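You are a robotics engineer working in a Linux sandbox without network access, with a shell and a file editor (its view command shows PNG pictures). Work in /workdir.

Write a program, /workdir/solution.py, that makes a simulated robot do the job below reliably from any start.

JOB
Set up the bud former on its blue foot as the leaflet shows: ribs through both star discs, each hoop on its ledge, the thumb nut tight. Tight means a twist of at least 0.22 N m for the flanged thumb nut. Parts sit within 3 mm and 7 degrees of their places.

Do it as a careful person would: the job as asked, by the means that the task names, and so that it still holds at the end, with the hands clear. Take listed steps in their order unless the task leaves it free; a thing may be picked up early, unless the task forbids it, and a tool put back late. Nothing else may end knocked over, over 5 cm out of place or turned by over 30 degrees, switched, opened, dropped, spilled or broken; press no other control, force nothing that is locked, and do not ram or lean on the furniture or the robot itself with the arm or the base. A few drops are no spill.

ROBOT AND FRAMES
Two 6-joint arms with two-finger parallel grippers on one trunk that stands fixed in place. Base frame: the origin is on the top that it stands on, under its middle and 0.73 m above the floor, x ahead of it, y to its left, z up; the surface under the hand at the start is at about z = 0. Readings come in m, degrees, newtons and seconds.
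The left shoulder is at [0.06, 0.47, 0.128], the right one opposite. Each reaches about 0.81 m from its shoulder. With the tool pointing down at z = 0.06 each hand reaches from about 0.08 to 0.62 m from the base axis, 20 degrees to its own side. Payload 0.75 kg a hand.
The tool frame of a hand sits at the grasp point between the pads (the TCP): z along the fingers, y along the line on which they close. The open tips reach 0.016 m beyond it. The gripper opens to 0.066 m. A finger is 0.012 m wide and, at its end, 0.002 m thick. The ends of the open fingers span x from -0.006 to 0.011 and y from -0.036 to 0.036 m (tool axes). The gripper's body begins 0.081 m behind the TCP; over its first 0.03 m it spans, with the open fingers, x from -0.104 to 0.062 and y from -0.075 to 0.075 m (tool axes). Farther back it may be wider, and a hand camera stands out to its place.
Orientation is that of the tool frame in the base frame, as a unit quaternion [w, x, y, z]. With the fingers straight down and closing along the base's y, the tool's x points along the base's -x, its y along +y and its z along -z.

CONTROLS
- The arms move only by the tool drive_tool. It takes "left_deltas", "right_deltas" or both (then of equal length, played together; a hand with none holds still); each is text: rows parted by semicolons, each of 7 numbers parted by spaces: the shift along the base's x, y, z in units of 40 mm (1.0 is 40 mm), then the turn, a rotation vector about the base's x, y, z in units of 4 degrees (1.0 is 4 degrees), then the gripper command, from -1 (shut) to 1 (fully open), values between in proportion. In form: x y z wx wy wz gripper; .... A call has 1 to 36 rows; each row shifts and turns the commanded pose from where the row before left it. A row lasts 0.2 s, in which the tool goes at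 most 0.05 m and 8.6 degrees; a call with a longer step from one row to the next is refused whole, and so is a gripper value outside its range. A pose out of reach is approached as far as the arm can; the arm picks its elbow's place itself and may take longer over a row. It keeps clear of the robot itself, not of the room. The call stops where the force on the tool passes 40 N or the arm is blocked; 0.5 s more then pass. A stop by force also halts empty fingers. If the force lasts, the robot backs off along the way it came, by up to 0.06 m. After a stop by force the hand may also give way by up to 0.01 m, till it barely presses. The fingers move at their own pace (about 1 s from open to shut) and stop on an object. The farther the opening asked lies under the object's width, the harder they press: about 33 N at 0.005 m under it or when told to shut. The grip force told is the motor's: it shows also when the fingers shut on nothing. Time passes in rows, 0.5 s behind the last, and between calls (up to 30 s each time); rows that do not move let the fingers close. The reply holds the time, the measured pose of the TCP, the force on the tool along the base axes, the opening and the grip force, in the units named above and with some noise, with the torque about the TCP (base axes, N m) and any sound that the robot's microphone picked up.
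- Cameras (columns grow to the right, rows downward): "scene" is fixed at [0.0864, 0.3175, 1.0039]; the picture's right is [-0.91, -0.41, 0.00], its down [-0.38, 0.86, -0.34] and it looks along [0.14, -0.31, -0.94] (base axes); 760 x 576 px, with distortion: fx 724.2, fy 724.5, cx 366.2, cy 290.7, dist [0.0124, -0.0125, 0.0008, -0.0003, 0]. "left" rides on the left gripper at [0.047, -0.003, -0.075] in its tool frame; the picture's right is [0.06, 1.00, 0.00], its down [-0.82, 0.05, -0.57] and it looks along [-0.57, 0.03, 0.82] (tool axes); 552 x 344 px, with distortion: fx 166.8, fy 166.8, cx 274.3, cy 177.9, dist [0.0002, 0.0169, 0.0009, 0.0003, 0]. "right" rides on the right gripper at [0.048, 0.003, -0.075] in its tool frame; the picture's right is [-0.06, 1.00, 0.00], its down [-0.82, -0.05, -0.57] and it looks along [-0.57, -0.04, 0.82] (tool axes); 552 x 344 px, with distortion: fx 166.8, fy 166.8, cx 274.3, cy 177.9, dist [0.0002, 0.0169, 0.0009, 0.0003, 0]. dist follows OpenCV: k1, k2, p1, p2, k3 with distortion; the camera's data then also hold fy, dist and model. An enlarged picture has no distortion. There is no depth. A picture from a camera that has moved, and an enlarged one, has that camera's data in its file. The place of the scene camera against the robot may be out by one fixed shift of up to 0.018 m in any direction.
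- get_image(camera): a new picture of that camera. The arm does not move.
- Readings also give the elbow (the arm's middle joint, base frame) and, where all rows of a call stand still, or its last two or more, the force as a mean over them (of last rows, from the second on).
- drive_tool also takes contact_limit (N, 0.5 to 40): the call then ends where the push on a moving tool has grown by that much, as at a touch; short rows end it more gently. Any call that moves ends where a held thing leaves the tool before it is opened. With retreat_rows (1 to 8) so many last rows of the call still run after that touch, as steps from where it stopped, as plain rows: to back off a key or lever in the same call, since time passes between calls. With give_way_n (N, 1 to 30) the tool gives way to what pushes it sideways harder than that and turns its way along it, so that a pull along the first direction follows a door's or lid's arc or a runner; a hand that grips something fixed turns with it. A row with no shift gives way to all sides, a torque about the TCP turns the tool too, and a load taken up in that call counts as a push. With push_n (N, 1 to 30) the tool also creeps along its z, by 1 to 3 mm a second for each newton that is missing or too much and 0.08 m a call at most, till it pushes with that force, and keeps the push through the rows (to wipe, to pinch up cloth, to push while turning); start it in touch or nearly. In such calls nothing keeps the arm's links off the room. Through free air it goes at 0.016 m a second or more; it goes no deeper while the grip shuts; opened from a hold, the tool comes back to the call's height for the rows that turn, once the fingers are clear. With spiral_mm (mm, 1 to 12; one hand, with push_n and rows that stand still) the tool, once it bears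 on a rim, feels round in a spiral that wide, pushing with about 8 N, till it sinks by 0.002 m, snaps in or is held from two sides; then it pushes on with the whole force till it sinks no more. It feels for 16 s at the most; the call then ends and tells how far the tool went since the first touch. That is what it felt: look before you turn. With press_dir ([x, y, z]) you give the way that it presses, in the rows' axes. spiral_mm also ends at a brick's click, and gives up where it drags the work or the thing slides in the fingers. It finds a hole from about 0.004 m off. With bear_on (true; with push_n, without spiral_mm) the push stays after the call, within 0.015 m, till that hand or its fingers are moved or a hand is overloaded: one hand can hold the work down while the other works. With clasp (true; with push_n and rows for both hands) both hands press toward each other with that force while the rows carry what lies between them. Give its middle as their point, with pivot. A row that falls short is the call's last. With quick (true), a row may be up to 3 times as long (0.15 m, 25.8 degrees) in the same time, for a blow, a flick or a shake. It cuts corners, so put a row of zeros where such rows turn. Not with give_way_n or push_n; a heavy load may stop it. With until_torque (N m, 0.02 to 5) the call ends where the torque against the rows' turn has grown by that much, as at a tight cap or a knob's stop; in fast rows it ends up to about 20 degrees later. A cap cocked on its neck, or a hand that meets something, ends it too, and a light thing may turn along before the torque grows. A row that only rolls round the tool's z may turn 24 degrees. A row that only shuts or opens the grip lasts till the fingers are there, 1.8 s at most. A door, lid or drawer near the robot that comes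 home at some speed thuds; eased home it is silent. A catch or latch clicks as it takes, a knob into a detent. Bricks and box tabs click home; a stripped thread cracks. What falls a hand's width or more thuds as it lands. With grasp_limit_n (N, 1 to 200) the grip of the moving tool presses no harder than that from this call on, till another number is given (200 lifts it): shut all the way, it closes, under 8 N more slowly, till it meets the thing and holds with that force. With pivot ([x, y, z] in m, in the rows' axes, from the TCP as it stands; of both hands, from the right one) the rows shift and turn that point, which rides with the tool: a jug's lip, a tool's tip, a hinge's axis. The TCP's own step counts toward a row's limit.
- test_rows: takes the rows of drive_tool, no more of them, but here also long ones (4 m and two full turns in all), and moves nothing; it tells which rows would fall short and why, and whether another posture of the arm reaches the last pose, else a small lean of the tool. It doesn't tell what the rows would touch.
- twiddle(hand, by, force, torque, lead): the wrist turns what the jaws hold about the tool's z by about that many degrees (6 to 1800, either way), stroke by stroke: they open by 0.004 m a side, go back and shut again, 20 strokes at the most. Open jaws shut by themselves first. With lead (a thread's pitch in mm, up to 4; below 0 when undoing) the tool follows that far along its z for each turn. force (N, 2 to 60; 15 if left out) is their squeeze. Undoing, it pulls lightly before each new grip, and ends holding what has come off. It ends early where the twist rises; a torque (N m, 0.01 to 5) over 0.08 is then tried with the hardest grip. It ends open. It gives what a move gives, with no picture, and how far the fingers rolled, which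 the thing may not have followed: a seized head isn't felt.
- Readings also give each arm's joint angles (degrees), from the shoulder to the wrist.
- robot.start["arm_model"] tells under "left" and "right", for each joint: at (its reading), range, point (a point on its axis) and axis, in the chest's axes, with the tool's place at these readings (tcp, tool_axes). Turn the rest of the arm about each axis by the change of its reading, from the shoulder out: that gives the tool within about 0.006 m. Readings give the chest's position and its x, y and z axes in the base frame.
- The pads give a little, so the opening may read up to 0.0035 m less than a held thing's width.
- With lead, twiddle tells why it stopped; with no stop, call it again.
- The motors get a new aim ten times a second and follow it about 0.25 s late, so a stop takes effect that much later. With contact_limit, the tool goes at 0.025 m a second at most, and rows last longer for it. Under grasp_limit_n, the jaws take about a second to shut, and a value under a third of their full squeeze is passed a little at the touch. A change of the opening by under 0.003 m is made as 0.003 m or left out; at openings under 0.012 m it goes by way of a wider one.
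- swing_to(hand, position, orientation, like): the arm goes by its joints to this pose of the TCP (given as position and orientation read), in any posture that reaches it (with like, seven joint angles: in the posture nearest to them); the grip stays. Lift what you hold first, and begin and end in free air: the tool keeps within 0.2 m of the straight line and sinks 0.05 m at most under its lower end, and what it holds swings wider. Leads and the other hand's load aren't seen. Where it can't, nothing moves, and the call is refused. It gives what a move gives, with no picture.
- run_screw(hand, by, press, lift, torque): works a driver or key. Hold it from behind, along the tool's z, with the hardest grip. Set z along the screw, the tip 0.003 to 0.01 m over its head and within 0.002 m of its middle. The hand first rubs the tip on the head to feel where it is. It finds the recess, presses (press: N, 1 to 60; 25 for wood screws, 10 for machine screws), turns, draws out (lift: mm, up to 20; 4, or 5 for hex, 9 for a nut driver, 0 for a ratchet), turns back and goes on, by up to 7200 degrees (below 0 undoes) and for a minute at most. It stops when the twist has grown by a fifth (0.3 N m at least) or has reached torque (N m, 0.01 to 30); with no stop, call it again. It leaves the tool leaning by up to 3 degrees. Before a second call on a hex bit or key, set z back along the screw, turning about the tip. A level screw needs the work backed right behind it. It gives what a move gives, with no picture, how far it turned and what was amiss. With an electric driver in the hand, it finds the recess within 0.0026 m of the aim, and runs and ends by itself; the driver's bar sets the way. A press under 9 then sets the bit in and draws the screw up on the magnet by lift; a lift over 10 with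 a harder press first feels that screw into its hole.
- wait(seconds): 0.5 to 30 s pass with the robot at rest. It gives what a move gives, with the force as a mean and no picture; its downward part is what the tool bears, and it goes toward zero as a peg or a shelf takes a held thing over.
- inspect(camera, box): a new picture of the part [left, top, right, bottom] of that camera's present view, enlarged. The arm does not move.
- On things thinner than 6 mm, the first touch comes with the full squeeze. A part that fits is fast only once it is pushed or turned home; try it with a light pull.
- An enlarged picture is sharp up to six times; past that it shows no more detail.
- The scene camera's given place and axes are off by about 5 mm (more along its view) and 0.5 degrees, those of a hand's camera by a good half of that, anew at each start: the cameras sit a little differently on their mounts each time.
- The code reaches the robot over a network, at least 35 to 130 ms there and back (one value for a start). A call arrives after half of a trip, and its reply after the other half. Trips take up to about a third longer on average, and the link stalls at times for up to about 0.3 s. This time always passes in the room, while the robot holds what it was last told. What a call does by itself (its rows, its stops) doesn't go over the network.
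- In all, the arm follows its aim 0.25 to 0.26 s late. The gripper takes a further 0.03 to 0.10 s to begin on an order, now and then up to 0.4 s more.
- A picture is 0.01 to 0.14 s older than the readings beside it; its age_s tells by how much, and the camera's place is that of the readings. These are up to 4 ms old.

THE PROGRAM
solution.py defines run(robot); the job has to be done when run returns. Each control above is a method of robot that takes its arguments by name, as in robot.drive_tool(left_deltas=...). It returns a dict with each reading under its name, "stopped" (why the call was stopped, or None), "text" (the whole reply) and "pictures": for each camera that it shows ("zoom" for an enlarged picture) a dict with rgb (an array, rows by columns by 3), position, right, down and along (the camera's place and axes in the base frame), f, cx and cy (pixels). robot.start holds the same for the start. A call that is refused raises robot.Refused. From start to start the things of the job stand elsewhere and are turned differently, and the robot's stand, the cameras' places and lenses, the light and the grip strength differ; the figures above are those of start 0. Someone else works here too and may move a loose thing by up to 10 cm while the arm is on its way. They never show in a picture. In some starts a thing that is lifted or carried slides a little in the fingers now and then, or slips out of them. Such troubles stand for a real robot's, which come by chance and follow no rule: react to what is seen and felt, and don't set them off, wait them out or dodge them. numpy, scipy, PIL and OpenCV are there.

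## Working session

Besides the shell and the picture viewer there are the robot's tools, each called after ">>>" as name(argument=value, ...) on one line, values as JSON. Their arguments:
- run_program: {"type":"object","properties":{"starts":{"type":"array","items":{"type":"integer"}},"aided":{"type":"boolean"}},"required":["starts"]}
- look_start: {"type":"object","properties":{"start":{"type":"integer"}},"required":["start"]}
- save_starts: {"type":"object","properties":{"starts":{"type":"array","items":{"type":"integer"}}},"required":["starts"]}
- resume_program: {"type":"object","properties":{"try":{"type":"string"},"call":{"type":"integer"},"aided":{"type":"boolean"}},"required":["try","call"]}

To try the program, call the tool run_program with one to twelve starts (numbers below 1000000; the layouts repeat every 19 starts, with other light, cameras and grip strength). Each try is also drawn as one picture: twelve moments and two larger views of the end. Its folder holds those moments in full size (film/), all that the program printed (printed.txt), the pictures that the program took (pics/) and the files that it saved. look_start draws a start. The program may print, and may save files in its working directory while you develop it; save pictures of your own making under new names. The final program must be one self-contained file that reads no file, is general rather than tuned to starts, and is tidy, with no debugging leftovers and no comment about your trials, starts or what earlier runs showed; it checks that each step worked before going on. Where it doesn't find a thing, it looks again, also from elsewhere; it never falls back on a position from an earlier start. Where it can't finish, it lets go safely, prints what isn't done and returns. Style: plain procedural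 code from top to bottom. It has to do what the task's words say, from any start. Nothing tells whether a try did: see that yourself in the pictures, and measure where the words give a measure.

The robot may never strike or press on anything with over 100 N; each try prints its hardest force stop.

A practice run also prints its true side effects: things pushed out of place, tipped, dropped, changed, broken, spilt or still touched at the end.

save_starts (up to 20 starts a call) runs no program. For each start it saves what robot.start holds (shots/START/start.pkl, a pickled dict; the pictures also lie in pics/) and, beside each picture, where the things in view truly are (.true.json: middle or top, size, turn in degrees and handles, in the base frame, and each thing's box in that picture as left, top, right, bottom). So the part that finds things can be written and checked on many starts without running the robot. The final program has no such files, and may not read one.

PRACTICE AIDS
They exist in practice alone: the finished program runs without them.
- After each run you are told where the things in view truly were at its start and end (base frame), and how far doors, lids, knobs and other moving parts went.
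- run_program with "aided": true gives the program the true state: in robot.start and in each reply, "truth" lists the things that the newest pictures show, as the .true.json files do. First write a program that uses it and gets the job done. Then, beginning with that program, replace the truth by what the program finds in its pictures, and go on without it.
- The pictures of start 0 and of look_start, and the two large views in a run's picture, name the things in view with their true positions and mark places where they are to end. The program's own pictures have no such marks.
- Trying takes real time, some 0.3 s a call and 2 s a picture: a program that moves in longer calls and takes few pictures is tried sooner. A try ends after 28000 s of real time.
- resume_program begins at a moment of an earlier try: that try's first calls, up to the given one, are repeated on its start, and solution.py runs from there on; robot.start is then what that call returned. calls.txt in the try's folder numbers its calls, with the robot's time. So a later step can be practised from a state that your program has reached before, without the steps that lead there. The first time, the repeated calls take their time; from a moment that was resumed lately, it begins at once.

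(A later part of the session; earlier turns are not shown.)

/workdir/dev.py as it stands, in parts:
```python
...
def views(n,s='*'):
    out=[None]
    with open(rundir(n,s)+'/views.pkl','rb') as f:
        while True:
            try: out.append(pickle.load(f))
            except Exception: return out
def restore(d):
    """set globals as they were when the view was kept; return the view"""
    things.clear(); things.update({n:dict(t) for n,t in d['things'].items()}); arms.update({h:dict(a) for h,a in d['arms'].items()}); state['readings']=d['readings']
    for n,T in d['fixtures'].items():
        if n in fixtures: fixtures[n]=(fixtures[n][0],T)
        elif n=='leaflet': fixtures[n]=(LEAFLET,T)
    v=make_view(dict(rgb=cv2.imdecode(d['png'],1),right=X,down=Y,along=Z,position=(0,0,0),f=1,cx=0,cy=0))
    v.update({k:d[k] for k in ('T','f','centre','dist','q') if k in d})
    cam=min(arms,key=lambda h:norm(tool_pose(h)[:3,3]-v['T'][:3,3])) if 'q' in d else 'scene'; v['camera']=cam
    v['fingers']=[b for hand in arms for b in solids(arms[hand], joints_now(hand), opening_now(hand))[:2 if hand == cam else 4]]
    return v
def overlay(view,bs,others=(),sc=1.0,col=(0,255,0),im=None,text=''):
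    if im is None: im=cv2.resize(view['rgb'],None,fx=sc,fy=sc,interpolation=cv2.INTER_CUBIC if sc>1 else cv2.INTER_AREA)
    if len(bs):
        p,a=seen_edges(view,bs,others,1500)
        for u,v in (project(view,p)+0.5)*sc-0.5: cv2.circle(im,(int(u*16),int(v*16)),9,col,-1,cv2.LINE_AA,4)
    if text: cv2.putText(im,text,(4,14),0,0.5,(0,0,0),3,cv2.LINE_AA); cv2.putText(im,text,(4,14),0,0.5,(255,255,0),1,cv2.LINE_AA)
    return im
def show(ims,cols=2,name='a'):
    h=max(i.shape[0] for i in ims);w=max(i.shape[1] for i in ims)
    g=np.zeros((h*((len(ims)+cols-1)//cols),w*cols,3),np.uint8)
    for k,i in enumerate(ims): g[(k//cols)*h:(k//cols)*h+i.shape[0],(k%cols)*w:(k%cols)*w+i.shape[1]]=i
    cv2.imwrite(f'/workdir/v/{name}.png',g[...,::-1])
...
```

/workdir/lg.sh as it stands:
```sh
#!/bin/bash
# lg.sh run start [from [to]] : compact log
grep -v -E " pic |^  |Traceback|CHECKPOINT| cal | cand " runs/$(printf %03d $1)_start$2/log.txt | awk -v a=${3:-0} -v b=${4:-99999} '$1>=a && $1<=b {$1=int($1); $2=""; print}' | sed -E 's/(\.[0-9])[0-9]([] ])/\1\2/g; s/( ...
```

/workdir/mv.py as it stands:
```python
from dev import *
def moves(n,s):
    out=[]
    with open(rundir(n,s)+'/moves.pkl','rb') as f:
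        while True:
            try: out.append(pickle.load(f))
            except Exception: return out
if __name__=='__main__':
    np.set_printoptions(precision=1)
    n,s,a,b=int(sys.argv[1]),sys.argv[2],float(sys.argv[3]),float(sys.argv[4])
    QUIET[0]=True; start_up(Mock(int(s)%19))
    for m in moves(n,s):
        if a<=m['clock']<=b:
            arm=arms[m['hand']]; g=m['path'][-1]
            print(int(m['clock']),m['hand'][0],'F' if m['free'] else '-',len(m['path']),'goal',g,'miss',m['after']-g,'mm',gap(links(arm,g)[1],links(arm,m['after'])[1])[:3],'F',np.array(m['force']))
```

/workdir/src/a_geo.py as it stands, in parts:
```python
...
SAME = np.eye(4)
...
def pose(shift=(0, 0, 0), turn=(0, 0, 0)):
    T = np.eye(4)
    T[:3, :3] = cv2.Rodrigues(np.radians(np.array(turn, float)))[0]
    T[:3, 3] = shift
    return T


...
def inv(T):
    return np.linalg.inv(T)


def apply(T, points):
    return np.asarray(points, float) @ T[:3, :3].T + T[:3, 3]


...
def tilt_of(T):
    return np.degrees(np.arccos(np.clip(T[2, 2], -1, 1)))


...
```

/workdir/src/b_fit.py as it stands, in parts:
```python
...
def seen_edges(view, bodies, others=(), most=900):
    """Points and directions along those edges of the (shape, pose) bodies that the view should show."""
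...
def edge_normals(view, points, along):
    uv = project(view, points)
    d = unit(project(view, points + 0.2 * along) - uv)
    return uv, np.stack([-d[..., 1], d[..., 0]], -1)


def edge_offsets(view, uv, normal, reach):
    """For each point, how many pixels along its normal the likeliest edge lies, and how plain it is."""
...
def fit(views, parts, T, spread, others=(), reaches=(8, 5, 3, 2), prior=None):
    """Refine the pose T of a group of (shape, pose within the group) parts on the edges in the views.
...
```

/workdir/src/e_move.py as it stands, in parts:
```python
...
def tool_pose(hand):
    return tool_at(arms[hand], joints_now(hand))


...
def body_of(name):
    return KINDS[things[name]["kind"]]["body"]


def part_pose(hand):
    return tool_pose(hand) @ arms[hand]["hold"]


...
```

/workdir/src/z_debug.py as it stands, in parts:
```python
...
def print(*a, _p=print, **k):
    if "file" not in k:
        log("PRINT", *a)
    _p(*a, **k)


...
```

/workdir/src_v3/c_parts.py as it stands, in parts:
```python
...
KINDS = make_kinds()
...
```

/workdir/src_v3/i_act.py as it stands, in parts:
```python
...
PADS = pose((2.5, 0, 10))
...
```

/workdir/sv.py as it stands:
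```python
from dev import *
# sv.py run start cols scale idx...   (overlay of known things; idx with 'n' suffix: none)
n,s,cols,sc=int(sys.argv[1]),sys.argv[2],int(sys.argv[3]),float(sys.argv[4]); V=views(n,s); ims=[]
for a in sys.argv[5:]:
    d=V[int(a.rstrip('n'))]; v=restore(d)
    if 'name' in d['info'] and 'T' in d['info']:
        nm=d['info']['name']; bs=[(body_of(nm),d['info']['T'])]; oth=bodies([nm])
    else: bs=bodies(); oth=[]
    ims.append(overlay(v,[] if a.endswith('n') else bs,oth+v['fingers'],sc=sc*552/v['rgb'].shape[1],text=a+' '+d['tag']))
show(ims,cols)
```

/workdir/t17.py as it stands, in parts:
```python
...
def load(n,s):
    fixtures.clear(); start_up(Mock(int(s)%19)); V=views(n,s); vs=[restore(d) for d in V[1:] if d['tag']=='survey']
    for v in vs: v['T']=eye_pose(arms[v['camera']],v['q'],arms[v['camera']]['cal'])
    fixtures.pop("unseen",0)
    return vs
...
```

```bash
cd /workdir && ./lg.sh 27 12 | grep -vE "land|feed|down|tips|square|TEXT|foot" | awk '$1>370 && $1<585 || $1>985' | cut -c1-110 | head -90
```

```text
377 SET long sleeve 0.9 [-0.4 0.5 0.2 0.0 -0.1 0.0]
377 PLAN narrow disc left 0.4 width 41.6 lean 10.0 [-0. -29.6 15.0]
386 see narrow disc 0.9 [-0.3 1.0 -0.1 0.2 0. 0.0]
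389 see narrow disc 0.9 [0.0 -0.4 0.4 0.0 -0.0 -0.0]
398 PRINT Mishap: the left hand was stopped: stopped in row 1 (left hand): the held thing left the tool; the c
411 PLAN narrow disc left 0.4 width 41.6 lean 10.0 [-0. -29.6 15.0]
419 see narrow disc 0.9 [-4.7 -7.8 -0.4 -0.0 0.0 -3.1]
423 see narrow disc 0.9 [-0.1 0.1 0.1 0.0 -0.0 -0.0]
426 shut 17.0 21.3 [1.8 0.3 -0.2 -0.1 -0.3 0.1]
426 PRINT Mishap: the fingers missed the narrow disc
439 PLAN narrow disc left 0.5 width 41.6 lean 10.0 [-0. -33.2 14.2]
449 see narrow disc 0.4 [5.6 -0.7 0.2 0.0 0.0 -1.8]
449 PRINT Mishap: the narrow disc is not where it was
472 PLAN narrow disc left 0.8 width 41.6 lean 10.0 [-20.9 -20.9 15.0]
479 see narrow disc 0.9 [-0.0 0.4 -0.0 0.1 0.1 0.0]
483 see narrow disc 0.9 [-0.1 -0.0 0.2 0.0 0. -0.0]
487 shut 17.2 21.1 [-0.7 -0.2 0.1 0. 0.0 0.1]
487 PRINT Mishap: the fingers missed the narrow disc
499 PLAN narrow disc left 0.8 width 41.6 lean 20.0 [-25.0 -25.0 13.9]
510 see narrow disc 0.4 [-4.4 -2.4 -0.2 -0.1 0.0 -0.8]
510 PRINT Mishap: the narrow disc is not where it was
534 PLAN narrow disc left 0.8 width 41.6 lean 20.0 [-0. -30.7 15.6]
543 see narrow disc 0.9 [0.8 0.7 -0.3 -0.0 0.2 0.0]
547 see narrow disc 0.9 [0.0 -0.1 0.1 -0. -0.0 0.0]
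551 shut 39.8 21.3 [-0.6 0.2 -0.2 -0.0 0.0 0.0]
554 hold 0 0.9 [0.0 -0.8 -0.0 0.0 0.2 -0.1] 39.8
554 PLACE narrow disc left drop 0 -179.92
562 hold 0 0.9 [0.2 0.6 0.3 -0.1 0.4 0.0] 39.8
574 hold 0 0.9 [0.0 -0.0 -0.4 0.0 0.3 -0.0] 39.8
580 SET narrow disc 0.9 [-0.2 0.1 0.0 -0.0 -0.0 -0.0]
580 PLAN rib 8 left 1.6 width 6 lean 0.0 [30.5 0. 134.]
988 SET rib 4 0.9 [0.5 0.6 0.1 0.0 -0.0 0.1]
988 PLAN rib 3 right 4.8 width 6 lean 40.0 [52.2 -0. 91.7]
1004 see rib 3 0.8 [1.9 0.5 1.0 -0.1 -0.0 -0.1]
1007 see rib 3 0.8 [1.6 -0.1 -0.0 -0.1 -0.5 -0.7]
1011 shut 5.0 21.3 [-0.5 0.4 2.7 0.1 -0.2 0.1]
1014 hold 0 0.9 [-0.4 -0.3 -0.2 0.2 -0.6 0.6] 5.0
1014 PLACE rib 3 right drop 0 -44.68
1023 observer -43.66
1030 hold 0 0.8 [0.3 -0.2 -0.1 -0.5 0.0 -0.4] 5.0
1045 BIG MISS [0.0 -1.1 2.6 -0.4 -1.0 -1.0] clock: 1045.0 | left_position: [0.4381, 0.156, 0.2308] | left_orie
1052 BIG MISS [-0.0 -1.6 2.9 -0.2 -1.0 -0.9] clock: 1052.7 | left_position: [0.4381, 0.1559, 0.2311] | left_or
1058 hold 0 0.7 [-0.0 0.0 -1.3 -0.1 -2.7 0.8] 5.0
1058 hold 6 0.7 [-0.0 0.0 -1.3 -0.1 -2.7 0.8] 5.0
1058 entered wide disc 0.0 6.17
1061 BIG MISS [0.0 5.7 -12.8 0.5 6.2 4.2] clock: 1061.2 | left_position: [0.438, 0.1559, 0.2314] | left_orient
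1065 BIG MISS [-0.0 5.4 -12.3 0.3 6.2 3.6] clock: 1065.3 | left_position: [0.438, 0.1559, 0.2315] | left_orien
1069 BIG MISS [0.0 5.3 -12.2 0.2 6.1 3.8] clock: 1069.4 | left_position: [0.438, 0.1559, 0.2317] | left_orient
1073 BIG MISS [-0.4 4.9 -11.7 -0.0 5.9 3.7] clock: 1073.8 | left_position: [0.438, 0.1559, 0.2318] | left_orie
1077 BIG MISS [-0.4 4.7 -11.3 0.0 5.6 3.6] clock: 1077.7 | left_position: [0.438, 0.1559, 0.2318] | left_orien
1081 BIG MISS [-0.4 5.0 -12.0 0.1 6.0 3.7] clock: 1081.6 | left_position: [0.4379, 0.1558, 0.2317] | left_orie
1088 hold 0 0.5 [-1.2 0.2 -0.8 0.7 0.0 -0.2] 5.0
1088 hold 6 0.7 [0.9 0.2 0.7 0.6 10.5 -0.2] 5.0
1088 entered narrow disc 0.0 -1.43
1093 BIG MISS [-0.4 3.6 -10.0 0.4 4. 3.8] clock: 1093.8 | left_position: [0.4379, 0.1558, 0.2319] | left_orien
1098 BIG MISS [-0.3 3.6 -9.8 0.2 4.1 3.5] clock: 1098.1 | left_position: [0.4379, 0.1558, 0.232] | left_orient
1102 BIG MISS [-0.3 3.9 -10.1 0.1 4.3 3.3] clock: 1102.5 | left_position: [0.4379, 0.1558, 0.232] | left_orien
1106 BIG MISS [-0.3 3.7 -9.7 0.2 4.2 3.4] clock: 1106.8 | left_position: [0.4378, 0.1558, 0.2321] | left_orien
1111 BIG MISS [-0.3 4.0 -10.3 0.1 4.5 3.7] clock: 1111.1 | left_position: [0.4378, 0.1558, 0.2321] | left_orie
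1115 BIG MISS [0.0 4.0 -10.2 0.4 4.6 3.7] clock: 1115.4 | left_position: [0.4378, 0.1558, 0.2322] | left_orien
1121 hold 0 0.7 [-0.0 0.2 -0.0 -0.3 3.7 0.8] 5.0
1121 hold 6 0.7 [-0.0 0.2 -0.0 -0.3 3.7 0.8] 5.0
1121 entered narrow disc 1.5 5.37
1124 hold 0 0.7 [-0.4 -0.3 -0.5 0.2 0.0 0.4] 5.0
1124 hold 6 0.7 [-0.4 -0.3 -0.5 0.2 0.0 0.4] 5.0
1129 hold 0 0.7 [0.4 -0.0 0.2 -0.1 0.2 -0.4] 5.0
1129 hold 6 0.7 [0.4 -0.0 0.2 -0.1 0.2 -0.4] 5.0
1129 hop 0 0.0 0.0 [2.7 2.7 22.5]
1141 hold 0 0.7 [0.0 0.0 -0.0 0.0 0.2 -0.0] 5.0
1141 hold 6 0.7 [0.0 0.0 -0.0 0.0 0.2 -0.0] 5.0
1141 hop 1 0.0 0.0 [2.4 2.7 22.4]
1146 hold 0 0.9 [0.2 0.0 0.2 -0.3 0.3 -0.2] 5.0
1146 hop 2 0.0 0.0 [1.5 2.6 23.4]
1158 hold 0 0.9 [0.2 -0.2 -0.1 -0.0 0.3 0.1] 5.0
1158 hop 3 0.0 0.0 [1.4 2.8 23.7]
1164 hold 0 0.8 [-1.2 -0.0 -0.6 -0.1 -0.3 -0.1] 5.0
1164 hop 4 0.0 0.0 [0.4 3.1 27.1]
1176 hold 0 0.8 [1.3 0.2 0.2 0.0 0.9 0.1] 5.0
1176 hop 5 0.0 0.0 [2.1 2.8 20.7]
1182 hold 0 0.8 [-1.0 0.0 -0.9 0.0 0.0 0.1] 5.0
1182 hop 6 0.0 0.0 [0.3 3.3 28.1]
1193 hold 0 0.8 [0.0 -0.1 -0.0 -0.0 0.1 -0.0] 5.0
1193 hop 7 0.0 0.0 [0.4 3.6 29.4]
1200 hold 0 0.8 [0.6 0.0 1.3 -0.7 0.6 -0.4] 5.0
1200 hop 8 0.0 0.0 [0.4 3.3 25.3]
1212 hold 0 0.8 [-0.0 -0.1 0.1 0.0 -0.2 -0.2] 5.0
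1212 hop 9 0.0 0.0 [0.3 3.3 25.7]
1218 hold 0 0.8 [-0.4 -0.0 -1.1 -0.0 -0.2 -0.1] 5.0
1218 hop 10 0.0 0.0 [0.1 3.9 29.0]
1230 hold 0 0.8 [0.1 0.1 0.6 0.0 0.3 0.0] 5.0
```

```bash
cd /workdir && ./lg.sh 27 9 | grep -vE "tips|square|TEXT" | awk '$1>1090 && $1<1300' | cut -c1-100 | head -50; grep " pic " runs/027_start9/log.txt | awk '$1>1090 && $1<1260' | awk '{printf "%d:%s:%s ",$1,$4,$5}'
```

```text
1092 foot 0.8 [0.1 -0.4 -0.1 0.0 -0.1 0.3]
1092 foot 0.8 [0.1 -1.5 -2.3 0.0 0.3 -0.0]
1092 SET rib 1 0.9 [1.1 0.4 0.2 0.2 -0.4 -0.0]
1092 PLAN large hoop right 2.0 width 4 lean 15.0 [-2.5 72.4 11.1]
1124 see large hoop 0.7 [-1.0 1. 3.0 -0.0 0.0 0.2]
1128 land [-0.9 -1.3 -0.3] [0.1 -0.1 -0.0]
1128 see large hoop 0.7 [-0.3 0.1 -0.5 -0.5 -0.0 0.2]
1131 land [0.5 0.1 0.4] [0.0 -0.1 0.0]
1132 shut 2.9 24.1 [-0.4 0.4 0.3 -0.0 0.1 -0.0]
1135 hold 0 0.3 [0.3 -0.1 -0.2 -0.0 -0.0 -0.8] 2.9
1135 hold 6 0.3 [0.4 -0.1 -0.2 -2.3 -0.2 -1.0] 2.9
1135 hold 39 0.8 [-0.5 0.1 0.2 16.9 0.0 0.7] 2.9
1135 PLACE large hoop right drop 0 -157.02
1148 hold 0 0.2 [-0.2 -1.0 -0.4 0.2 0.5 0.9] 2.9
1148 hold 6 0.3 [0.0 0.6 0.1 -3.4 0.9 0.1] 2.9
1148 hold 39 0.6 [-1.8 1.9 -0.5 35.7 -25.9 2.6] 2.9
1148 foot 0.6 [0.1 -1.2 0.1 0.2 0.8 -0.3]
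1158 land [-0.5 -0.0 -1.6] [-0.2 -0.0 -0.0]
1162 land [-0.8 1.1 -0.6] [0.3 -0.2 0.1]
1162 feed 33.3 [-1.1 -0.5 -33.3 -0.3 0.2 -0.1] [4.5 2.4 -0.6]
1164 feed 25.0 [-0. 0.2 -25.0 -0.0 0.1 -0.1] [-7.7 -4.2 -3.4]
1166 feed 17.8 [-0.8 -0.2 -17.8 -0.3 0.2 -0.0] [3.8 3. -0.6]
1168 feed 11.0 [-0.2 -0.1 -11.0 -0.3 0.2 -0.1] [9.8 4.4 -0.7]
1170 feed 5.1 [0.9 0.4 -5.1 -0.3 0.2 -0.0] [-5.6 -3.7 -2.3]
1171 feed 0.3 [-0.0 -0.0 -0.3 -0.5 0.5 -0.1] [-2.8 -0.4 -0.6]
1174 down [0.3 0.2 -0.9 -0.2 0.1 0.1]
1177 down [-1.1 -0.4 -6.8 -1.1 0.7 0.0]
1180 down [-0.0 0.4 1.3 0.0 -0.0 -0.0]
1180 hold 0 0.3 [0.3 -0.1 -0.1 1.2 1.4 1.2] 2.6
1180 hold 6 0.5 [-0.0 0.1 0.1 -3.9 -6.0 -0.2] 2.6
1180 hold 39 0.7 [-0.1 0.8 0.0 4.8 -36.2 0.5] 2.6
1193 foot 0.7 [1.3 1.7 -1.9 -0.6 0.4 0.1]
1193 SET large hoop 0.2 [0.0 0.6 2.6 -0.4 -1.1 1.2]
1193 foot 0.6 [-0.0 0.1 0.0 0.0 -0.1 0.1]
1193 SET large hoop 0.5 [0.8 0.7 61.5 0.0 -0.6 0.0]
1193 PRINT Mishap: the large hoop is not in its place
1205 refoot 0.6 [-1.1 -0.5 0.1 0.1 -0.0 1.]
1092:250:foot 1092:251:foot 1092:252:sight 1124:253:sight 1128:254:sight 1135:255:sight 1135:256:sight 1135:257:sight 1148:258:sight 1148:259:sight 1148:260:sight 1148:261:foot 1180:262:sight 1180:263:sight 1180:264:sight 1193:265:foot 1193:266:sight 1193:267:foot 1193:268:sight 1193:269:mishap 1209:270:survey 1214:271:survey 1218:272:survey 1231:273:survey 1236:274:survey 1240:275:survey 1244:276:survey 1249:277:survey 1253:278:survey 
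```

```bash
cd /workdir && python3 sv.py 27 9 3 0.85 254 257 258 260 262 264 266 268 269n
```

```text
(no output)
```

View /workdir/v/a.png

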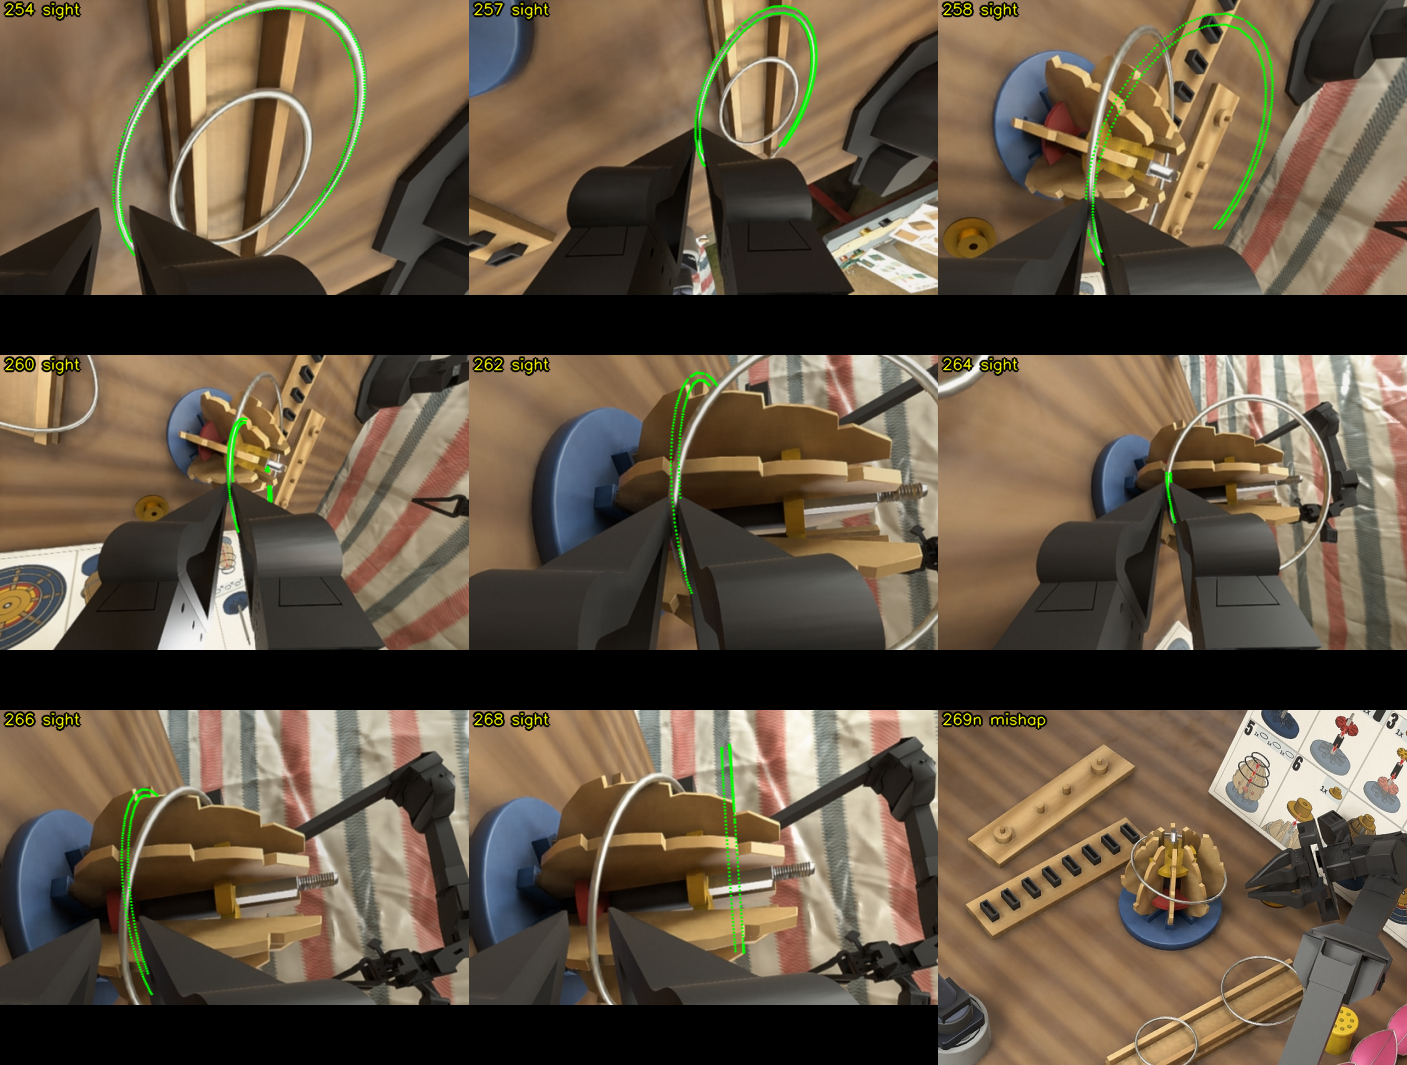

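```bash
cd /workdir && ./lg.sh 27 2 | grep -E "PLAN|shut|hold|SET|see|Mishap" | awk '$1>1154 && $1<1395' | cut -c1-100; echo;  ./lg.sh 27 13 | grep -E "PLAN|PLACE|shut|hold|SET|see|Mishap|BIG|cand" | awk '$1>1262 && $1<1700' | cut -c1-100; grep " pic " runs/027_start13/log.txt | awk '$1>1262 && $1<1600 && $5!="survey"' | awk '{printf "%d:%s:%s ",$1,$4,$5}'; grep -E "Mishap" runs/027_start13/log.txt | head -1
```

```text
1155 SET rib 1 0.9 [0.1 0.3 0.4 0.0 -0.2 -0.1]
1155 PLAN large hoop right 2.2 width 4 lean 15.0 [2.5 72.4 11.1]
1183 see large hoop 0.7 [-0.1 -1.3 1.1 0.3 -0.7 0.4]
1187 see large hoop 0.7 [-0.2 0.5 -0.1 -0.7 0.1 0.0]
1190 shut 3.4 25.3 [0.3 -0.3 0.1 -0.1 0.0 -0.0]
1193 hold 0 0.3 [0.6 0.3 0.4 -0.2 -0.4 1.0] 3.4
1193 hold 6 0.4 [0.9 0.6 0.4 5.4 6.6 1.3] 3.4
1193 hold 39 0.8 [0.9 -0.0 -0.5 -14.1 0.1 1.6] 3.4
1209 hold 0 0.3 [0.2 -0.1 0.1 -0.3 -2.4 0.8] 3.0
1209 hold 6 0.3 [0.4 -0.1 0.0 -0.0 -6.0 0.6] 3.0
1209 hold 39 0.7 [0.7 -0.0 0.9 -18.3 24.8 0.9] 3.0
1234 hold 0 0.5 [0.8 1.5 0.5 -3.2 2.2 0.5] 2.7
1234 hold 6 0.4 [0.8 -0.0 0.7 8.3 4.4 -0.0] 2.7
1234 hold 39 0.6 [0.2 0.8 -0.0 -17.3 -5.6 0.5] 2.7
1246 SET large hoop 0.7 [0.6 -0.1 -0.0 -0.8 0.4 -0.1]
1246 PLAN middle hoop right 3.0 width 4 lean 15.0 [2.5 59.4 11.1]
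1266 see middle hoop 0.7 [0.8 0.0 0.9 0.0 -0.1 -0.1]
1269 see middle hoop 0.7 [0.2 -0.2 0.0 0.0 -0.2 -0.0]
1273 shut 2.7 24.6 [-0.9 1.2 0.1 -0.0 0.1 -0.0]
1276 hold 0 0.6 [-0.3 1.0 0.0 0.1 0.3 -0.5] 2.7
1276 hold 6 0.7 [-0.0 -0.1 0.8 -0.0 -0.5 -0.3] 2.7
1284 hold 0 0.6 [0.6 -1.2 -0.2 -0.5 -0.8 1.1] 2.7
1284 hold 6 0.6 [0.6 -1.2 -0.2 -0.5 -0.8 1.1] 2.7
1298 hold 0 0.6 [-0.0 -0.1 0.1 0.6 -2.5 -0.0] 2.7
1298 hold 6 0.7 [-0.1 -0.0 0.2 -2.7 -0.3 -0.4] 2.7
1305 SET middle hoop 0.8 [0.2 0.3 -0.2 -0.2 -1.2 -0.6]
1305 PLAN small hoop right 3.6 width 4 lean 0.0 [2.5 40.5 11.5]
1320 see small hoop 0.2 [2.3 8.5 3.4 0.1 -0. 0.0]
1320 PRINT Mishap: the small hoop is not where it was
1337 PLAN small hoop right 3.9 width 4 lean 0.0 [2.5 40.5 11.5]
1354 see small hoop 0.7 [-0.0 -1.3 -0.0 -0.0 -0.2 -0.0]
1358 see small hoop 0.6 [0.0 -0.0 0.6 -0.3 0.0 -0.0]
1361 shut 3.4 25.7 [0.7 0.4 -0.2 -0.1 0.0 0.0]
1364 hold 0 0.7 [0.6 -0.3 -0.5 -1.0 0.5 0.5] 3.4
1364 hold 6 0.7 [0.9 0.7 0.5 0.4 0.4 0.9] 3.4
1376 hold 0 0.6 [-0.5 -0.3 0.2 0.4 -1.4 -0.2] 3.0
1376 hold 6 0.7 [-0.3 -0.1 0.1 0.3 1.9 -0.0] 3.0
1384 hold 0 0.6 [0.2 -0.3 -0.1 -0.2 2. 0.2] 3.0
1384 hold 6 0.6 [0.1 -0.2 0.2 0.0 2.8 0.3] 3.0
1391 SET small hoop 0.8 [0.3 0.8 -1.2 0.0 0.1 0.1]
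1391 PLAN nut right 3.1 width 29 lean 0.0 [2.4 0.6 23.]

1263 SET rib 1 0.8 [0.4 -0.2 0.2 -0.2 -0.1 0.0]
1263 PLAN large hoop right 2.0 width 4 lean 15.0 [-2.5 72.4 11.1]
1295 see large hoop 0.6 [1.8 -1.9 0.0 -0.3 0.1 0.0]
1298 see large hoop 0.8 [-1.7 2.7 1.4 -0.6 -0.1 -0.4]
1302 shut 2.9 21.4 [-0.6 0.2 -0.5 -0.2 0.1 0.1]
1305 hold 0 0.3 [0.3 0.0 0.2 -0.4 -1.0 -0.4] 2.7
1305 hold 6 0.5 [0.4 -0.6 0.0 -2.7 6.9 -0.6] 2.7
1305 hold 39 0.8 [4.7 -1.0 0.1 -34.7 1.8 -2.0] 2.7
1334 hold 0 0.5 [0.9 -0.3 0.0 -0.6 -0.5 -1.6] 2.7
1334 hold 6 0.5 [0.8 -0.5 0.1 -5.3 -2.7 -1.3] 2.7
1334 hold 39 0.6 [4.0 -0.6 2.4 -33.2 -20.1 -3.6] 2.7
1338 PRINT Mishap: no free way for the left hand
1383 hold 0 0.6 [0.1 -0.9 -0.0 0.3 -0.0 -0.7] 2.7
1383 hold 6 0.6 [0.1 -0.6 -0. 3.0 -3.0 -0.7] 2.7
1394 see large hoop 0.3 [-1.1 -7.4 -0.8 0.0 0.0 -0.0]
1394 PRINT Mishap: the large hoop is not where it was
1430 hold 0 0.5 [-0.3 1.1 -0.0 -3.0 -0.1 1.4] 2.7
1430 hold 6 0.6 [0.3 2.3 -0.2 -9.8 6.1 -0.5] 2.7
1430 hold 39 0.7 [0.9 -1.9 1.8 -36.4 -2.6 -0.5] 2.7
1440 see large hoop 0.3 [-4.1 -0.2 -1.0 0.0 -0.0 0.3]
1440 PRINT Mishap: the large hoop is not where it was
1489 PLAN large hoop right 2.5 width 4 lean 33.0 [2.5 75.7 9.6]
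1501 see large hoop 0.7 [0.3 0.2 1.6 -0.2 -0.2 -0.0]
1505 see large hoop 0.7 [0.2 -0.1 -0.1 -0.0 -0.0 0.0]
1509 shut 3.2 21.3 [-0.7 0.6 -0.2 -0.0 -0.1 -0.1]
1512 hold 0 0.3 [0.3 -0.5 -0.0 -0.3 1.8 0.4] 3.0
1512 hold 6 0.4 [-0.0 -0.4 -0.1 3.2 5.3 0.0] 3.0
1512 hold 39 0.8 [1.0 0.0 -0.3 -14.5 0.6 1.1] 3.0
1512 PLACE large hoop right drop 0 113.04
1524 hold 0 0.3 [-0.1 -0.8 -0.1 0.1 -1.2 -0.1] 3.0
1524 hold 6 0.4 [0.4 0.1 0.1 0.0 4.6 0.1] 3.0
1524 hold 39 0.6 [-1.8 -3.1 -0.0 -29.4 -39.2 -4.0] 3.0
1567 hold 0 0.4 [0.4 -0.7 0.0 0.0 1.4 -0.3] 3.0
1567 hold 6 0.6 [-0.2 -0.8 0.1 0.6 -7.5 -0.2] 3.0
1567 hold 39 0.7 [0.2 -0.3 0.1 -1.3 -27.1 0.] 3.0
1577 SET large hoop 0.3 [0.4 -0.3 -2.8 -0.9 -0.7 -0.3]
1577 SET large hoop 0.5 [-0.5 -1.2 71.7 -0.5 1.6 -0.0]
1577 PRINT Mishap: the large hoop is not in its place
1596 BIG MISS [-4.5 3.2 -6.8 0.9 3.8 -7.1] clock: 1596.0 | left_position: [0.3535, 0.4728, 0.2516] |
1263:255:foot 1263:256:foot 1263:257:sight 1295:258:sight 1298:259:sight 1305:260:sight 1305:261:sight 1305:262:sight 1334:263:sight 1334:264:sight 1334:265:sight 1338:266:mishap 1383:267:sight 1383:268:sight 1394:269:sight 1394:270:mishap 1430:271:sight 1430:272:sight 1430:273:sight 1440:274:sight 1440:275:mishap 1501:279:sight 1505:280:sight 1512:281:sight 1512:282:sight 1512:283:sight 1524:284:sight 1524:285:sight 1524:286:sight 1524:287:foot 1567:288:sight 1567:289:sight 1567:290:sight 1577:291:foot 1577:292:sight 1577:293:foot 1577:294:sight 1577:295:mishap 1338.9 2733 PRINT Mishap: no free way for the left hand
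```

```bash
cd /workdir && grep -h " shut " runs/027_start{2,9,13}/log.txt | awk '{printf "%s/%s ",$4,$5}'; echo; grep " pic " runs/027_start12/log.txt | awk '($1>380 && $1<560 || $1>1000 && $1<1135) && $5!="survey"' | awk '{printf "%d:%s:%s ",$1,$4,$5}'; echo; python3 mv.py 27 12 1023 1066 | sed -E 's/ +/ /g'; ./lg.sh 27 12 | grep PLACE | cut -c1-50 | tr '\n' ';'
```

```text
22.4/25.1 52.8/24.8 22.4/24.7 39.5/25.2 5.3/25.2 4.9/25.2 4.9/25.4 4.9/25.4 4.9/25.0 4.9/24.5 4.9/24.7 4.9/25.0 3.4/25.3 2.7/24.6 3.4/25.7 28.9/25.3 22.6/23.7 52.8/23.8 22.6/24.1 40.0/23.6 5.2/24.4 4.9/23.7 4.9/23.8 4.9/24.2 4.9/23.7 4.9/23.9 4.9/24.2 4.9/24.0 2.9/24.1 22.6/21.4 52.8/20.5 22.9/20.8 40.2/20.3 5.3/21.4 5.0/21.3 5.0/20.9 5.0/21.9 5.0/21.1 5.0/20.6 5.1/20.7 5.1/21.1 2.9/21.4 3.2/21.3 
386:51:sight 389:52:sight 398:53:mishap 419:54:sight 423:55:sight 426:56:mishap 449:57:sight 449:58:mishap 479:62:sight 483:63:sight 487:64:mishap 510:65:sight 510:66:mishap 543:70:sight 547:71:sight 554:72:sight 1004:180:sight 1007:181:sight 1014:182:sight 1030:183:foot 1030:184:foot 1030:185:sight 1030:186:sight 1058:187:foot 1058:188:sight 1058:189:sight 1058:190:sight 1088:191:foot 1088:192:sight 1088:193:sight 1121:194:foot 1121:195:sight 1121:196:sight 1124:197:foot 1124:198:sight 1124:199:sight 1129:200:foot 1129:201:sight 1129:202:sight 
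1023 r F 35 goal [ 44.3 61.1 28. 37.1 91.4 -88.7] miss [-0. 0.1 -0.2 -0. 0.1 0.3] mm [ 0.1 -0.1 -0.4] F [-2.1 -1.4 -2.1]
1030 l F 30 goal [-25.8 44. 38.8 -38.1 105.3 95.2] miss [ 0.1 -0.2 0. -0.1 -0. 0. ] mm [0.3 0.5 1.4] F [ 1.8 -0.3 0.5]
1033 r F 5 goal [ 43.9 76.6 0.2 42.7 106.6 -87.2] miss [-0.1 -1. 0.1 -0.1 0.1 -0. ] mm [ 1.3 -1.1 9.8] F [-3.3 -4. 1. ]
1035 r - 5 goal [ 43.1 76.7 0.2 42.7 107.1 -87.9] miss [-0.2 -0.5 1.4 -0.2 -0.5 -0.7] mm [ 1.6 -1.4 -2.4] F [-1.7 -2.5 -1.2]
1037 r F 5 goal [ 43.9 76.6 0.2 42.7 106.6 -87.2] miss [-0.1 -0.8 0.1 -0.1 -0.2 -0.4] mm [1.2 0.2 7.1] F [0.8 0.4 0.7]
1039 r - 4 goal [ 43.1 76.7 0.2 42.7 107.1 -87.9] miss [-0.1 -1.9 3.8 -0.3 -1.4 -1.7] mm [ 0.6 -1.1 0.2] F [-3. -3. -2.1]
1041 r F 5 goal [ 43.9 76.6 0.2 42.7 106.6 -87.2] miss [ 0. -1.8 2.5 -0.4 -1.2 -1.1] mm [0.9 0.6 5.5] F [2.3 2.5 0.6]
1043 r - 4 goal [ 43.1 76.7 0.2 42.7 107.1 -87.9] miss [-0.2 -1.7 2.7 -0.2 -1. -1.2] mm [ 1.1 -0.8 3.9] F [-4. -3.8 0.4]
1045 r F 5 goal [ 43.9 76.6 0.2 42.7 106.6 -87.2] miss [ 0. -1.1 2.6 -0.4 -1.1 -1. ] mm [ 0.1 -0.1 -2.4] F [-0.4 0.3 -2.1]
1046 r - 4 goal [ 43.1 76.7 0.2 42.7 107.1 -87.9] miss [-0.1 -1.9 5.6 -0.5 -2.1 -1.9] mm [ 0.1 -1.2 -8.4] F [12.5 8.9 -0.9]
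1048 r F 6 goal [ 43.9 76.6 0.2 42.7 106.6 -87.2] miss [ 0. 0. 0.1 -0.1 0.1 0.2] mm [-0.2 -0.3 -0.8] F [-1.5 -0.8 -1.9]
1050 r - 4 goal [ 43.1 76.7 0.2 42.7 107.1 -87.9] miss [-0.1 -0.9 1.8 -0.1 -0.6 -0.8] mm [ 0.8 -0.8 0.7] F [-2.1 -2.1 -1.1]
1052 r F 5 goal [ 43.9 76.6 0.2 42.7 106.6 -87.2] miss [-0.1 -1.6 2.9 -0.3 -1. -1. ] mm [ 0.3 -0.7 1.8] F [-0.3 -0.7 0.2]
1058 r - 23 goal [ 44.7 60.8 31. 41.3 88.9 -89.4] miss [ 0.1 9.6 -21.2 0. 11.2 7.4] mm [ 6.6 4.9 12. ] F [12. 11. 6.6]
1061 r F 7 goal [ 45.8 65.2 21.5 38.6 94.8 -90.1] miss [ 0. 5.7 -12.8 0.6 6.2 4.2] mm [3.3 3.1 8.4] F [ 9.3 10.1 3.4]
1063 r - 5 goal [ 44.9 65.7 20.8 38.6 95.5 -90.6] miss [ -0.1 4.7 -11. 0.4 5.3 3.5] mm [3.9 2.4 9.4] F [7.1 8.7 5.3]
1065 r F 6 goal [ 45.8 65.2 21.5 38.6 94.8 -90.1] miss [ -0. 5.4 -12.4 0.3 6.2 3.7] mm [3.6 2. 8.8] F [6.3 7.4 4.4]
201 PLACE short sleeve left drop 8 0.13;269 PLACE wide disc left drop 0 -89.79;342 PLACE long sleeve left drop 0 -90.86;554 PLACE narrow disc left drop 0 -179.92;597 PLACE rib 8 left drop 0 -0.19;682 PLACE rib 7 left drop 0 45.37;774 PLACE rib 6 left drop 0 179.25;856 PLACE rib 5 left drop 0 -89.78;935 PLACE rib 4 left drop 0 136.58;1014 PLACE rib 3 right drop 0 -44.68;1243 PLACE rib 3 right drop 0 -41.63;
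```

```bash
cd /workdir && python3 sv.py 27 12 3 0.85 52 53n 55 56n 57 63 64n 71 72; python3 - <<'E'
import os; os.chdir('/workdir')
from dev import *
for k in ('narrow disc','wide disc'):
  for c,w,G in KINDS[k]['grasps']:
    if c<0.7 and abs(G[0,3])<1: print(k,round(c,2),round(w,1),G[:3,3],G[:3,2],G[:3,0], 'tip',apply(G,[(-2.6,0,16),(7.6,0,16)]).round(1).tolist())
E
```

```text
narrow disc 0.5 41.6 [ -0.   -29.02  14.  ] [ 0.  0. -1.] [-0. -1. -0.] tip [[-0.0, -26.4, -2.0], [-0.0, -36.6, -2.0]]
narrow disc 0.5 41.6 [ -0.   -32.29  14.  ] [ 0.  0. -1.] [-0.  1.  0.] tip [[-0.0, -34.9, -2.0], [-0.0, -24.7, -2.0]]
narrow disc 0.17 41.6 [ -0.   -29.63  15.08] [ 0.    0.17 -0.98] [-0.   -0.98 -0.17] tip [[-0.0, -24.3, -0.2], [-0.0, -34.3, -2.0]]
narrow disc 0.17 41.6 [ -0.   -33.21  14.21] [ 0.    0.17 -0.98] [-0.    0.98  0.17] tip [[-0.0, -33.0, -2.0], [-0.0, -22.9, -0.2]]
narrow disc 0.17 41.6 [ -0.   -30.77  15.63] [ 0.    0.34 -0.94] [-0.   -0.94 -0.34] tip [[-0.0, -22.9, 1.5], [-0.0, -32.4, -2.0]]
narrow disc 0.17 41.6 [ -0.   -35.43  13.92] [ 0.    0.34 -0.94] [-0.    0.94  0.34] tip [[-0.0, -32.4, -2.0], [-0.0, -22.8, 1.5]]
narrow disc 0.5 41.6 [ -0.   -33.07  15.66] [ 0.    0.5  -0.87] [-0.   -0.87 -0.5 ] tip [[-0.0, -22.8, 3.1], [-0.0, -31.6, -2.0]]
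narrow disc 0.5 41.6 [ -0.   -37.4   13.16] [ 0.    0.5  -0.87] [-0.    0.87  0.5 ] tip [[-0.0, -31.6, -2.0], [-0.0, -22.8, 3.1]]
wide disc 0.5 54.4 [ -0.   -35.41  14.  ] [ 0.  0. -1.] [-0. -1. -0.] tip [[-0.0, -32.8, -2.0], [-0.0, -43.0, -2.0]]
wide disc 0.5 54.4 [ -0.   -38.68  14.  ] [ 0.  0. -1.] [-0.  1.  0.] tip [[-0.0, -41.3, -2.0], [-0.0, -31.1, -2.0]]
wide disc 0.17 54.4 [ -0.   -36.02  15.08] [ 0.    0.17 -0.98] [-0.   -0.98 -0.17] tip [[-0.0, -30.7, -0.2], [-0.0, -40.7, -2.0]]
wide disc 0.17 54.4 [ -0.   -39.6   14.21] [ 0.    0.17 -0.98] [-0.    0.98  0.17] tip [[-0.0, -39.4, -2.0], [-0.0, -29.3, -0.2]]
wide disc 0.17 54.4 [ -0.   -37.16  15.63] [ 0.    0.34 -0.94] [-0.   -0.94 -0.34] tip [[-0.0, -29.2, 1.5], [-0.0, -38.8, -2.0]]
wide disc 0.17 54.4 [ -0.   -41.82  13.92] [ 0.    0.34 -0.94] [-0.    0.94  0.34] tip [[-0.0, -38.8, -2.0], [-0.0, -29.2, 1.5]]
wide disc 0.5 54.4 [ -0.   -39.46  15.66] [ 0.    0.5  -0.87] [-0.   -0.87 -0.5 ] tip [[-0.0, -29.2, 3.1], [-0.0, -38.0, -2.0]]
wide disc 0.5 54.4 [ -0.   -43.79  13.16] [ 0.    0.5  -0.87] [-0.    0.87  0.5 ] tip [[-0.0, -38.0, -2.0], [-0.0, -29.2, 3.1]]
```

View /workdir/v/a.png

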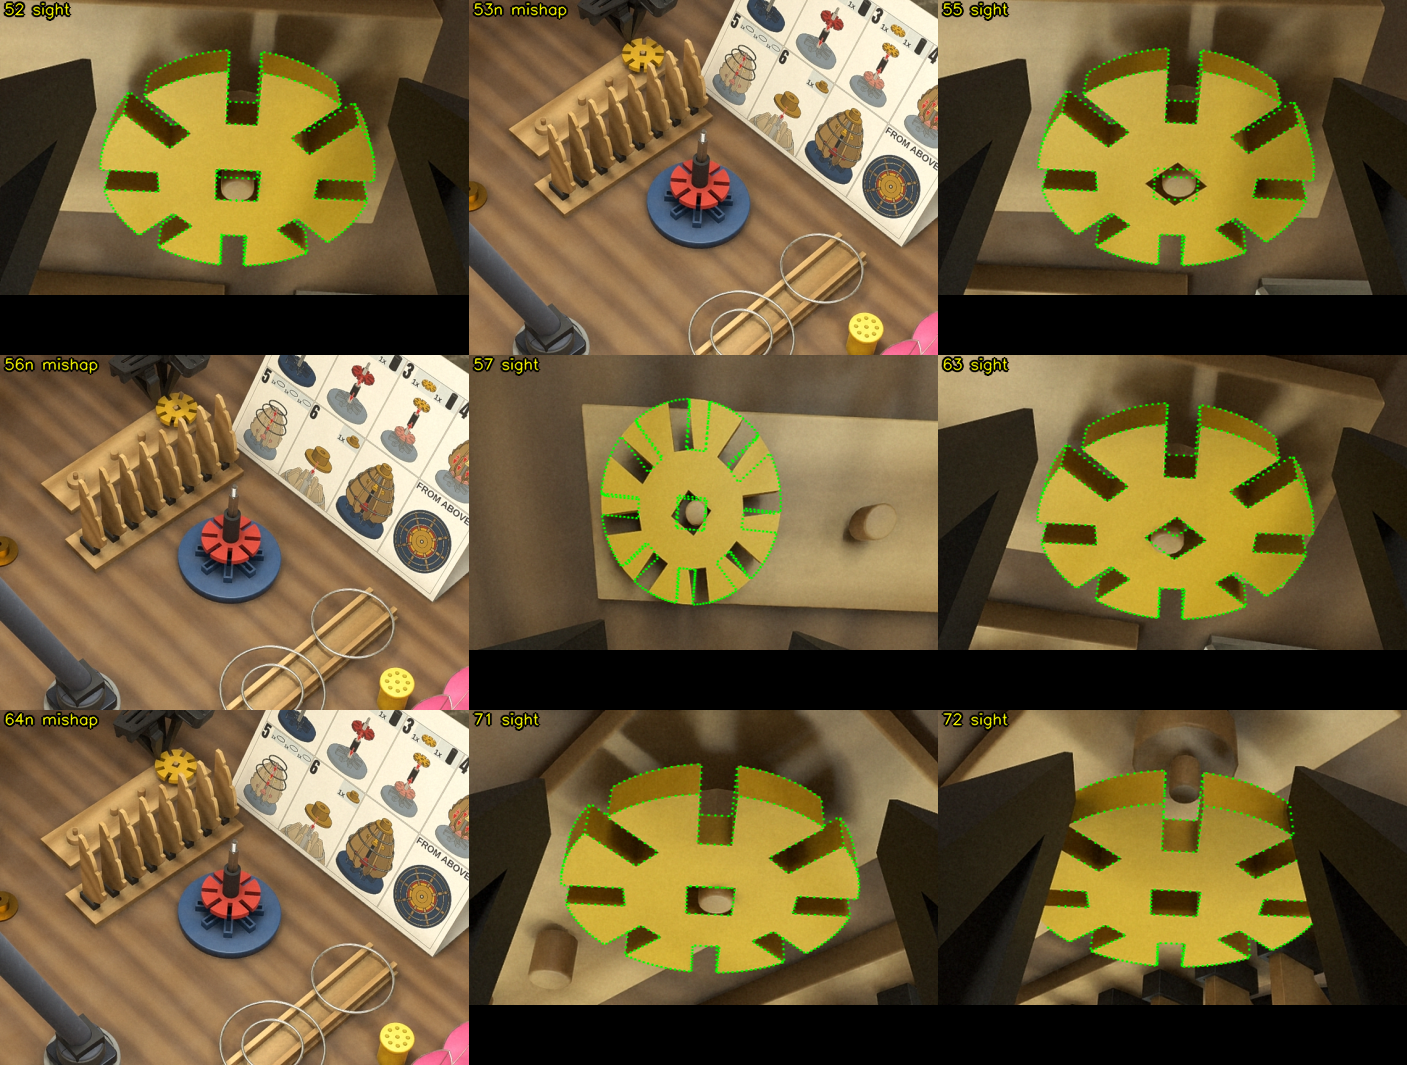

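```bash
cd /workdir && ls runs/027_start12 | head -20 | tr '\n' ' '; grep -n -E "^ *[0-9]+.*10(5[0-9])\." runs/027_start12/calls.txt | cut -c1-220 | head; head -3 runs/027_start12/calls.txt | cut -c1-200; grep -h "BIG MISS" runs/027_start12/log.txt | head -3 | cut -c1-500; grep -h TEXT runs/027_*/log.txt | cut -c1-120 | sed -E 's/[0-9.]+/#/g' | sort | uniq -c; python3 -c "
import pickle;d=pickle.load(open('shots/0/start.pkl','rb'));print(d['arm_model']['left']['range'],d['arm_model']['left']['at'],list(d))"
```

```text
calls.txt film film.png log.txt moves.pkl pics printed.txt solution.py state_101.pkl state_133.pkl state_160.pkl state_250.pkl state_285.pkl state_337.pkl state_380.pkl state_417.pkl state_459.pkl state_624.pkl state_72.pkl views.pkl 486:486 1050.7 s drive_tool
487:487 1052.7 s drive_tool
488:488 1058.2 s drive_tool
489:489 1058.3 s inspect
490:490 1058.3 s inspect
1 4.4 s drive_tool
2 11.6 s drive_tool
3 12.3 s drive_tool
1045.0 2148 BIG MISS [ 0.02 -1.11  2.65 -0.41 -1.06 -1.05] clock: 1045.0 | left_position: [0.4381, 0.156, 0.2308] | left_orientation: [0.13, 0.852, 0.409, -0.3] | left_contact_force: [1.2, -1.3, -0.8] | left_torque: [0.0, 0.12, -0.09] | left_grip_width: 0.016 | left_finger_force: 0.0 | left_joint angles: [25.7, 32.6, 0.0, 50.0, 38.1, 105.2, -95.2] | left_elbow: [0.2509, 0.
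1052.7 2165 BIG MISS [-0.08 -1.62  2.91 -0.26 -1.03 -0.95] clock: 1052.7 | left_position: [0.4381, 0.1559, 0.2311] | left_orientation: [0.131, 0.852, 0.409, -0.299] | left_contact_force: [1.7, -0.9, 0.2] | left_torque: [-0.02, 0.05, -0.06] | left_grip_width: 0.016 | left_finger_force: 0.1 | left_joint angles: [25.7, 32.5, 0.0, 50.0, 38.1, 105.2, -95.2] | left_elbow: [0.250
1061.2 2195 BIG MISS [  0.01   5.72 -12.82   0.56   6.23   4.25] clock: 1061.2 | left_position: [0.438, 0.1559, 0.2314] | left_orientation: [0.131, 0.852, 0.409, -0.299] | left_contact_force: [1.2, -0.9, 0.1] | left_torque: [-0.02, 0.06, -0.06] | left_grip_width: 0.016 | left_finger_force: 0.2 | left_joint angles: [25.7, 32.5, 0.0, 50.0, 38.1, 105.2, -95.2] | left_elbow: [0.25, 
      4    #    # TEXT clock: # | left_position: [#, #, #] | left_orientation: [#, #, #, -#] |
      2    #    # TEXT clock: # | left_position: [#, #, #] | left_orientation: [#, #, #, -#] | 
[[-175.0, 175.0], [-104.0, 70.0], [0.0, 0.0], [2.0, 178.0], [-175.0, 175.0], [-105.0, 126.0], [-175.0, 175.0]] [38.31, -1.54, 0.0, 85.05, -0.01, 96.99, 38.26] ['stopped', 'text', 'clock', 'left_position', 'left_orientation', 'left_contact_force', 'left_torque', 'left_grip_width', 'left_finger_force', 'left_joint angles', 'left_elbow', 'right_position', 'right_orientation', 'right_contact_force', 'right_torque', 'right_grip_width', 'right_finger_force', 'right_joint angles', 'right_elbow', 'chest position', 'chest axes', 'pictures', 'arm_model']
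```

```bash
cd /workdir && cat > t38.py <<'E'
from dev import *
ims=[]
for s,idx in ((9,(257,260)),(13,(262,265,273,283,286)),(2,None)):
    V=views(27,s)
    if idx is None: idx=[i for i,d in enumerate(V) if d and d['info'].get('name')=='large hoop' and d['arms']['right']['load']][2:6:3]
    for i in idx:
        v=restore(V[i]); pads=tool_pose('right')@PADS; before=part_pose('right'); b=body_of('large hoop'); res=[]
        for a in range(-75,76,3):
            for bb in (-10,0,10):
                T=pads@pose(turn=(a,bb,0))@inv(pads)@before
                p,al=seen_edges(v,[(b,T)],v['fingers'],300)
                if len(p)>8: res.append((-edge_offsets(v,*edge_normals(v,p,al),2)[1].sum()/(len(p)+60),T))
        res.sort(key=cheapness)
        T,sh,_=max([fit([v],[(b,SAME)],T,(2,2,2,5,5,2)) for _,T in res[:6]],key=lambda f:f[1])
        print(s,i,V[i]['readings']['clock'],round(sh,2),'tilt now',round(tilt_of(T)),'believed',round(tilt_of(before)),'tool lean',round(180-tilt_of(pads)),'P',pads[:3,3].round(),'centre',T[:3,3].round())
        ims.append(overlay(v,[(b,T)],v['fingers'],sc=0.75,text=f'{s} {i}'))
show(ims,3)
E
python3 t38.py
```

```text
9 257 1135.0 0.82 tilt now 17 believed 0 tool lean 15 P [ 218. -144.   66.] centre [ 194. -207.   44.]
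9 260 1148.9 0.71 tilt now 30 believed 0 tool lean 32 P [393. -98. 187.] centre [371. -43. 153.]
13 262 1305.4 0.87 tilt now 18 believed 1 tool lean 15 P [ 195. -154.   67.] centre [ 197. -221.   43.]
13 265 1334.0 0.8 tilt now 108 believed 60 tool lean 40 P [358.  23. 264.] centre [344.  10. 330.]
13 273 1430.0 0.69 tilt now 80 believed 58 tool lean 49 P [261.  39. 231.] centre [247.  24. 295.]
13 283 1512.2 0.82 tilt now 14 believed 0 tool lean 33 P [ 166. -147.   67.] centre [ 207. -201.   48.]
13 286 1524.6 0.64 tilt now 37 believed 0 tool lean 48 P [248. -55. 188.] centre [304. -45. 149.]
2 244 1193.8 0.68 tilt now 15 believed 0 tool lean 15 P [ 337. -175.   66.] centre [ 285. -220.   46.]
2 247 1209.8 0.53 tilt now 23 believed 0 tool lean 29 P [256. -55. 185.] centre [316. -31. 157.]
```

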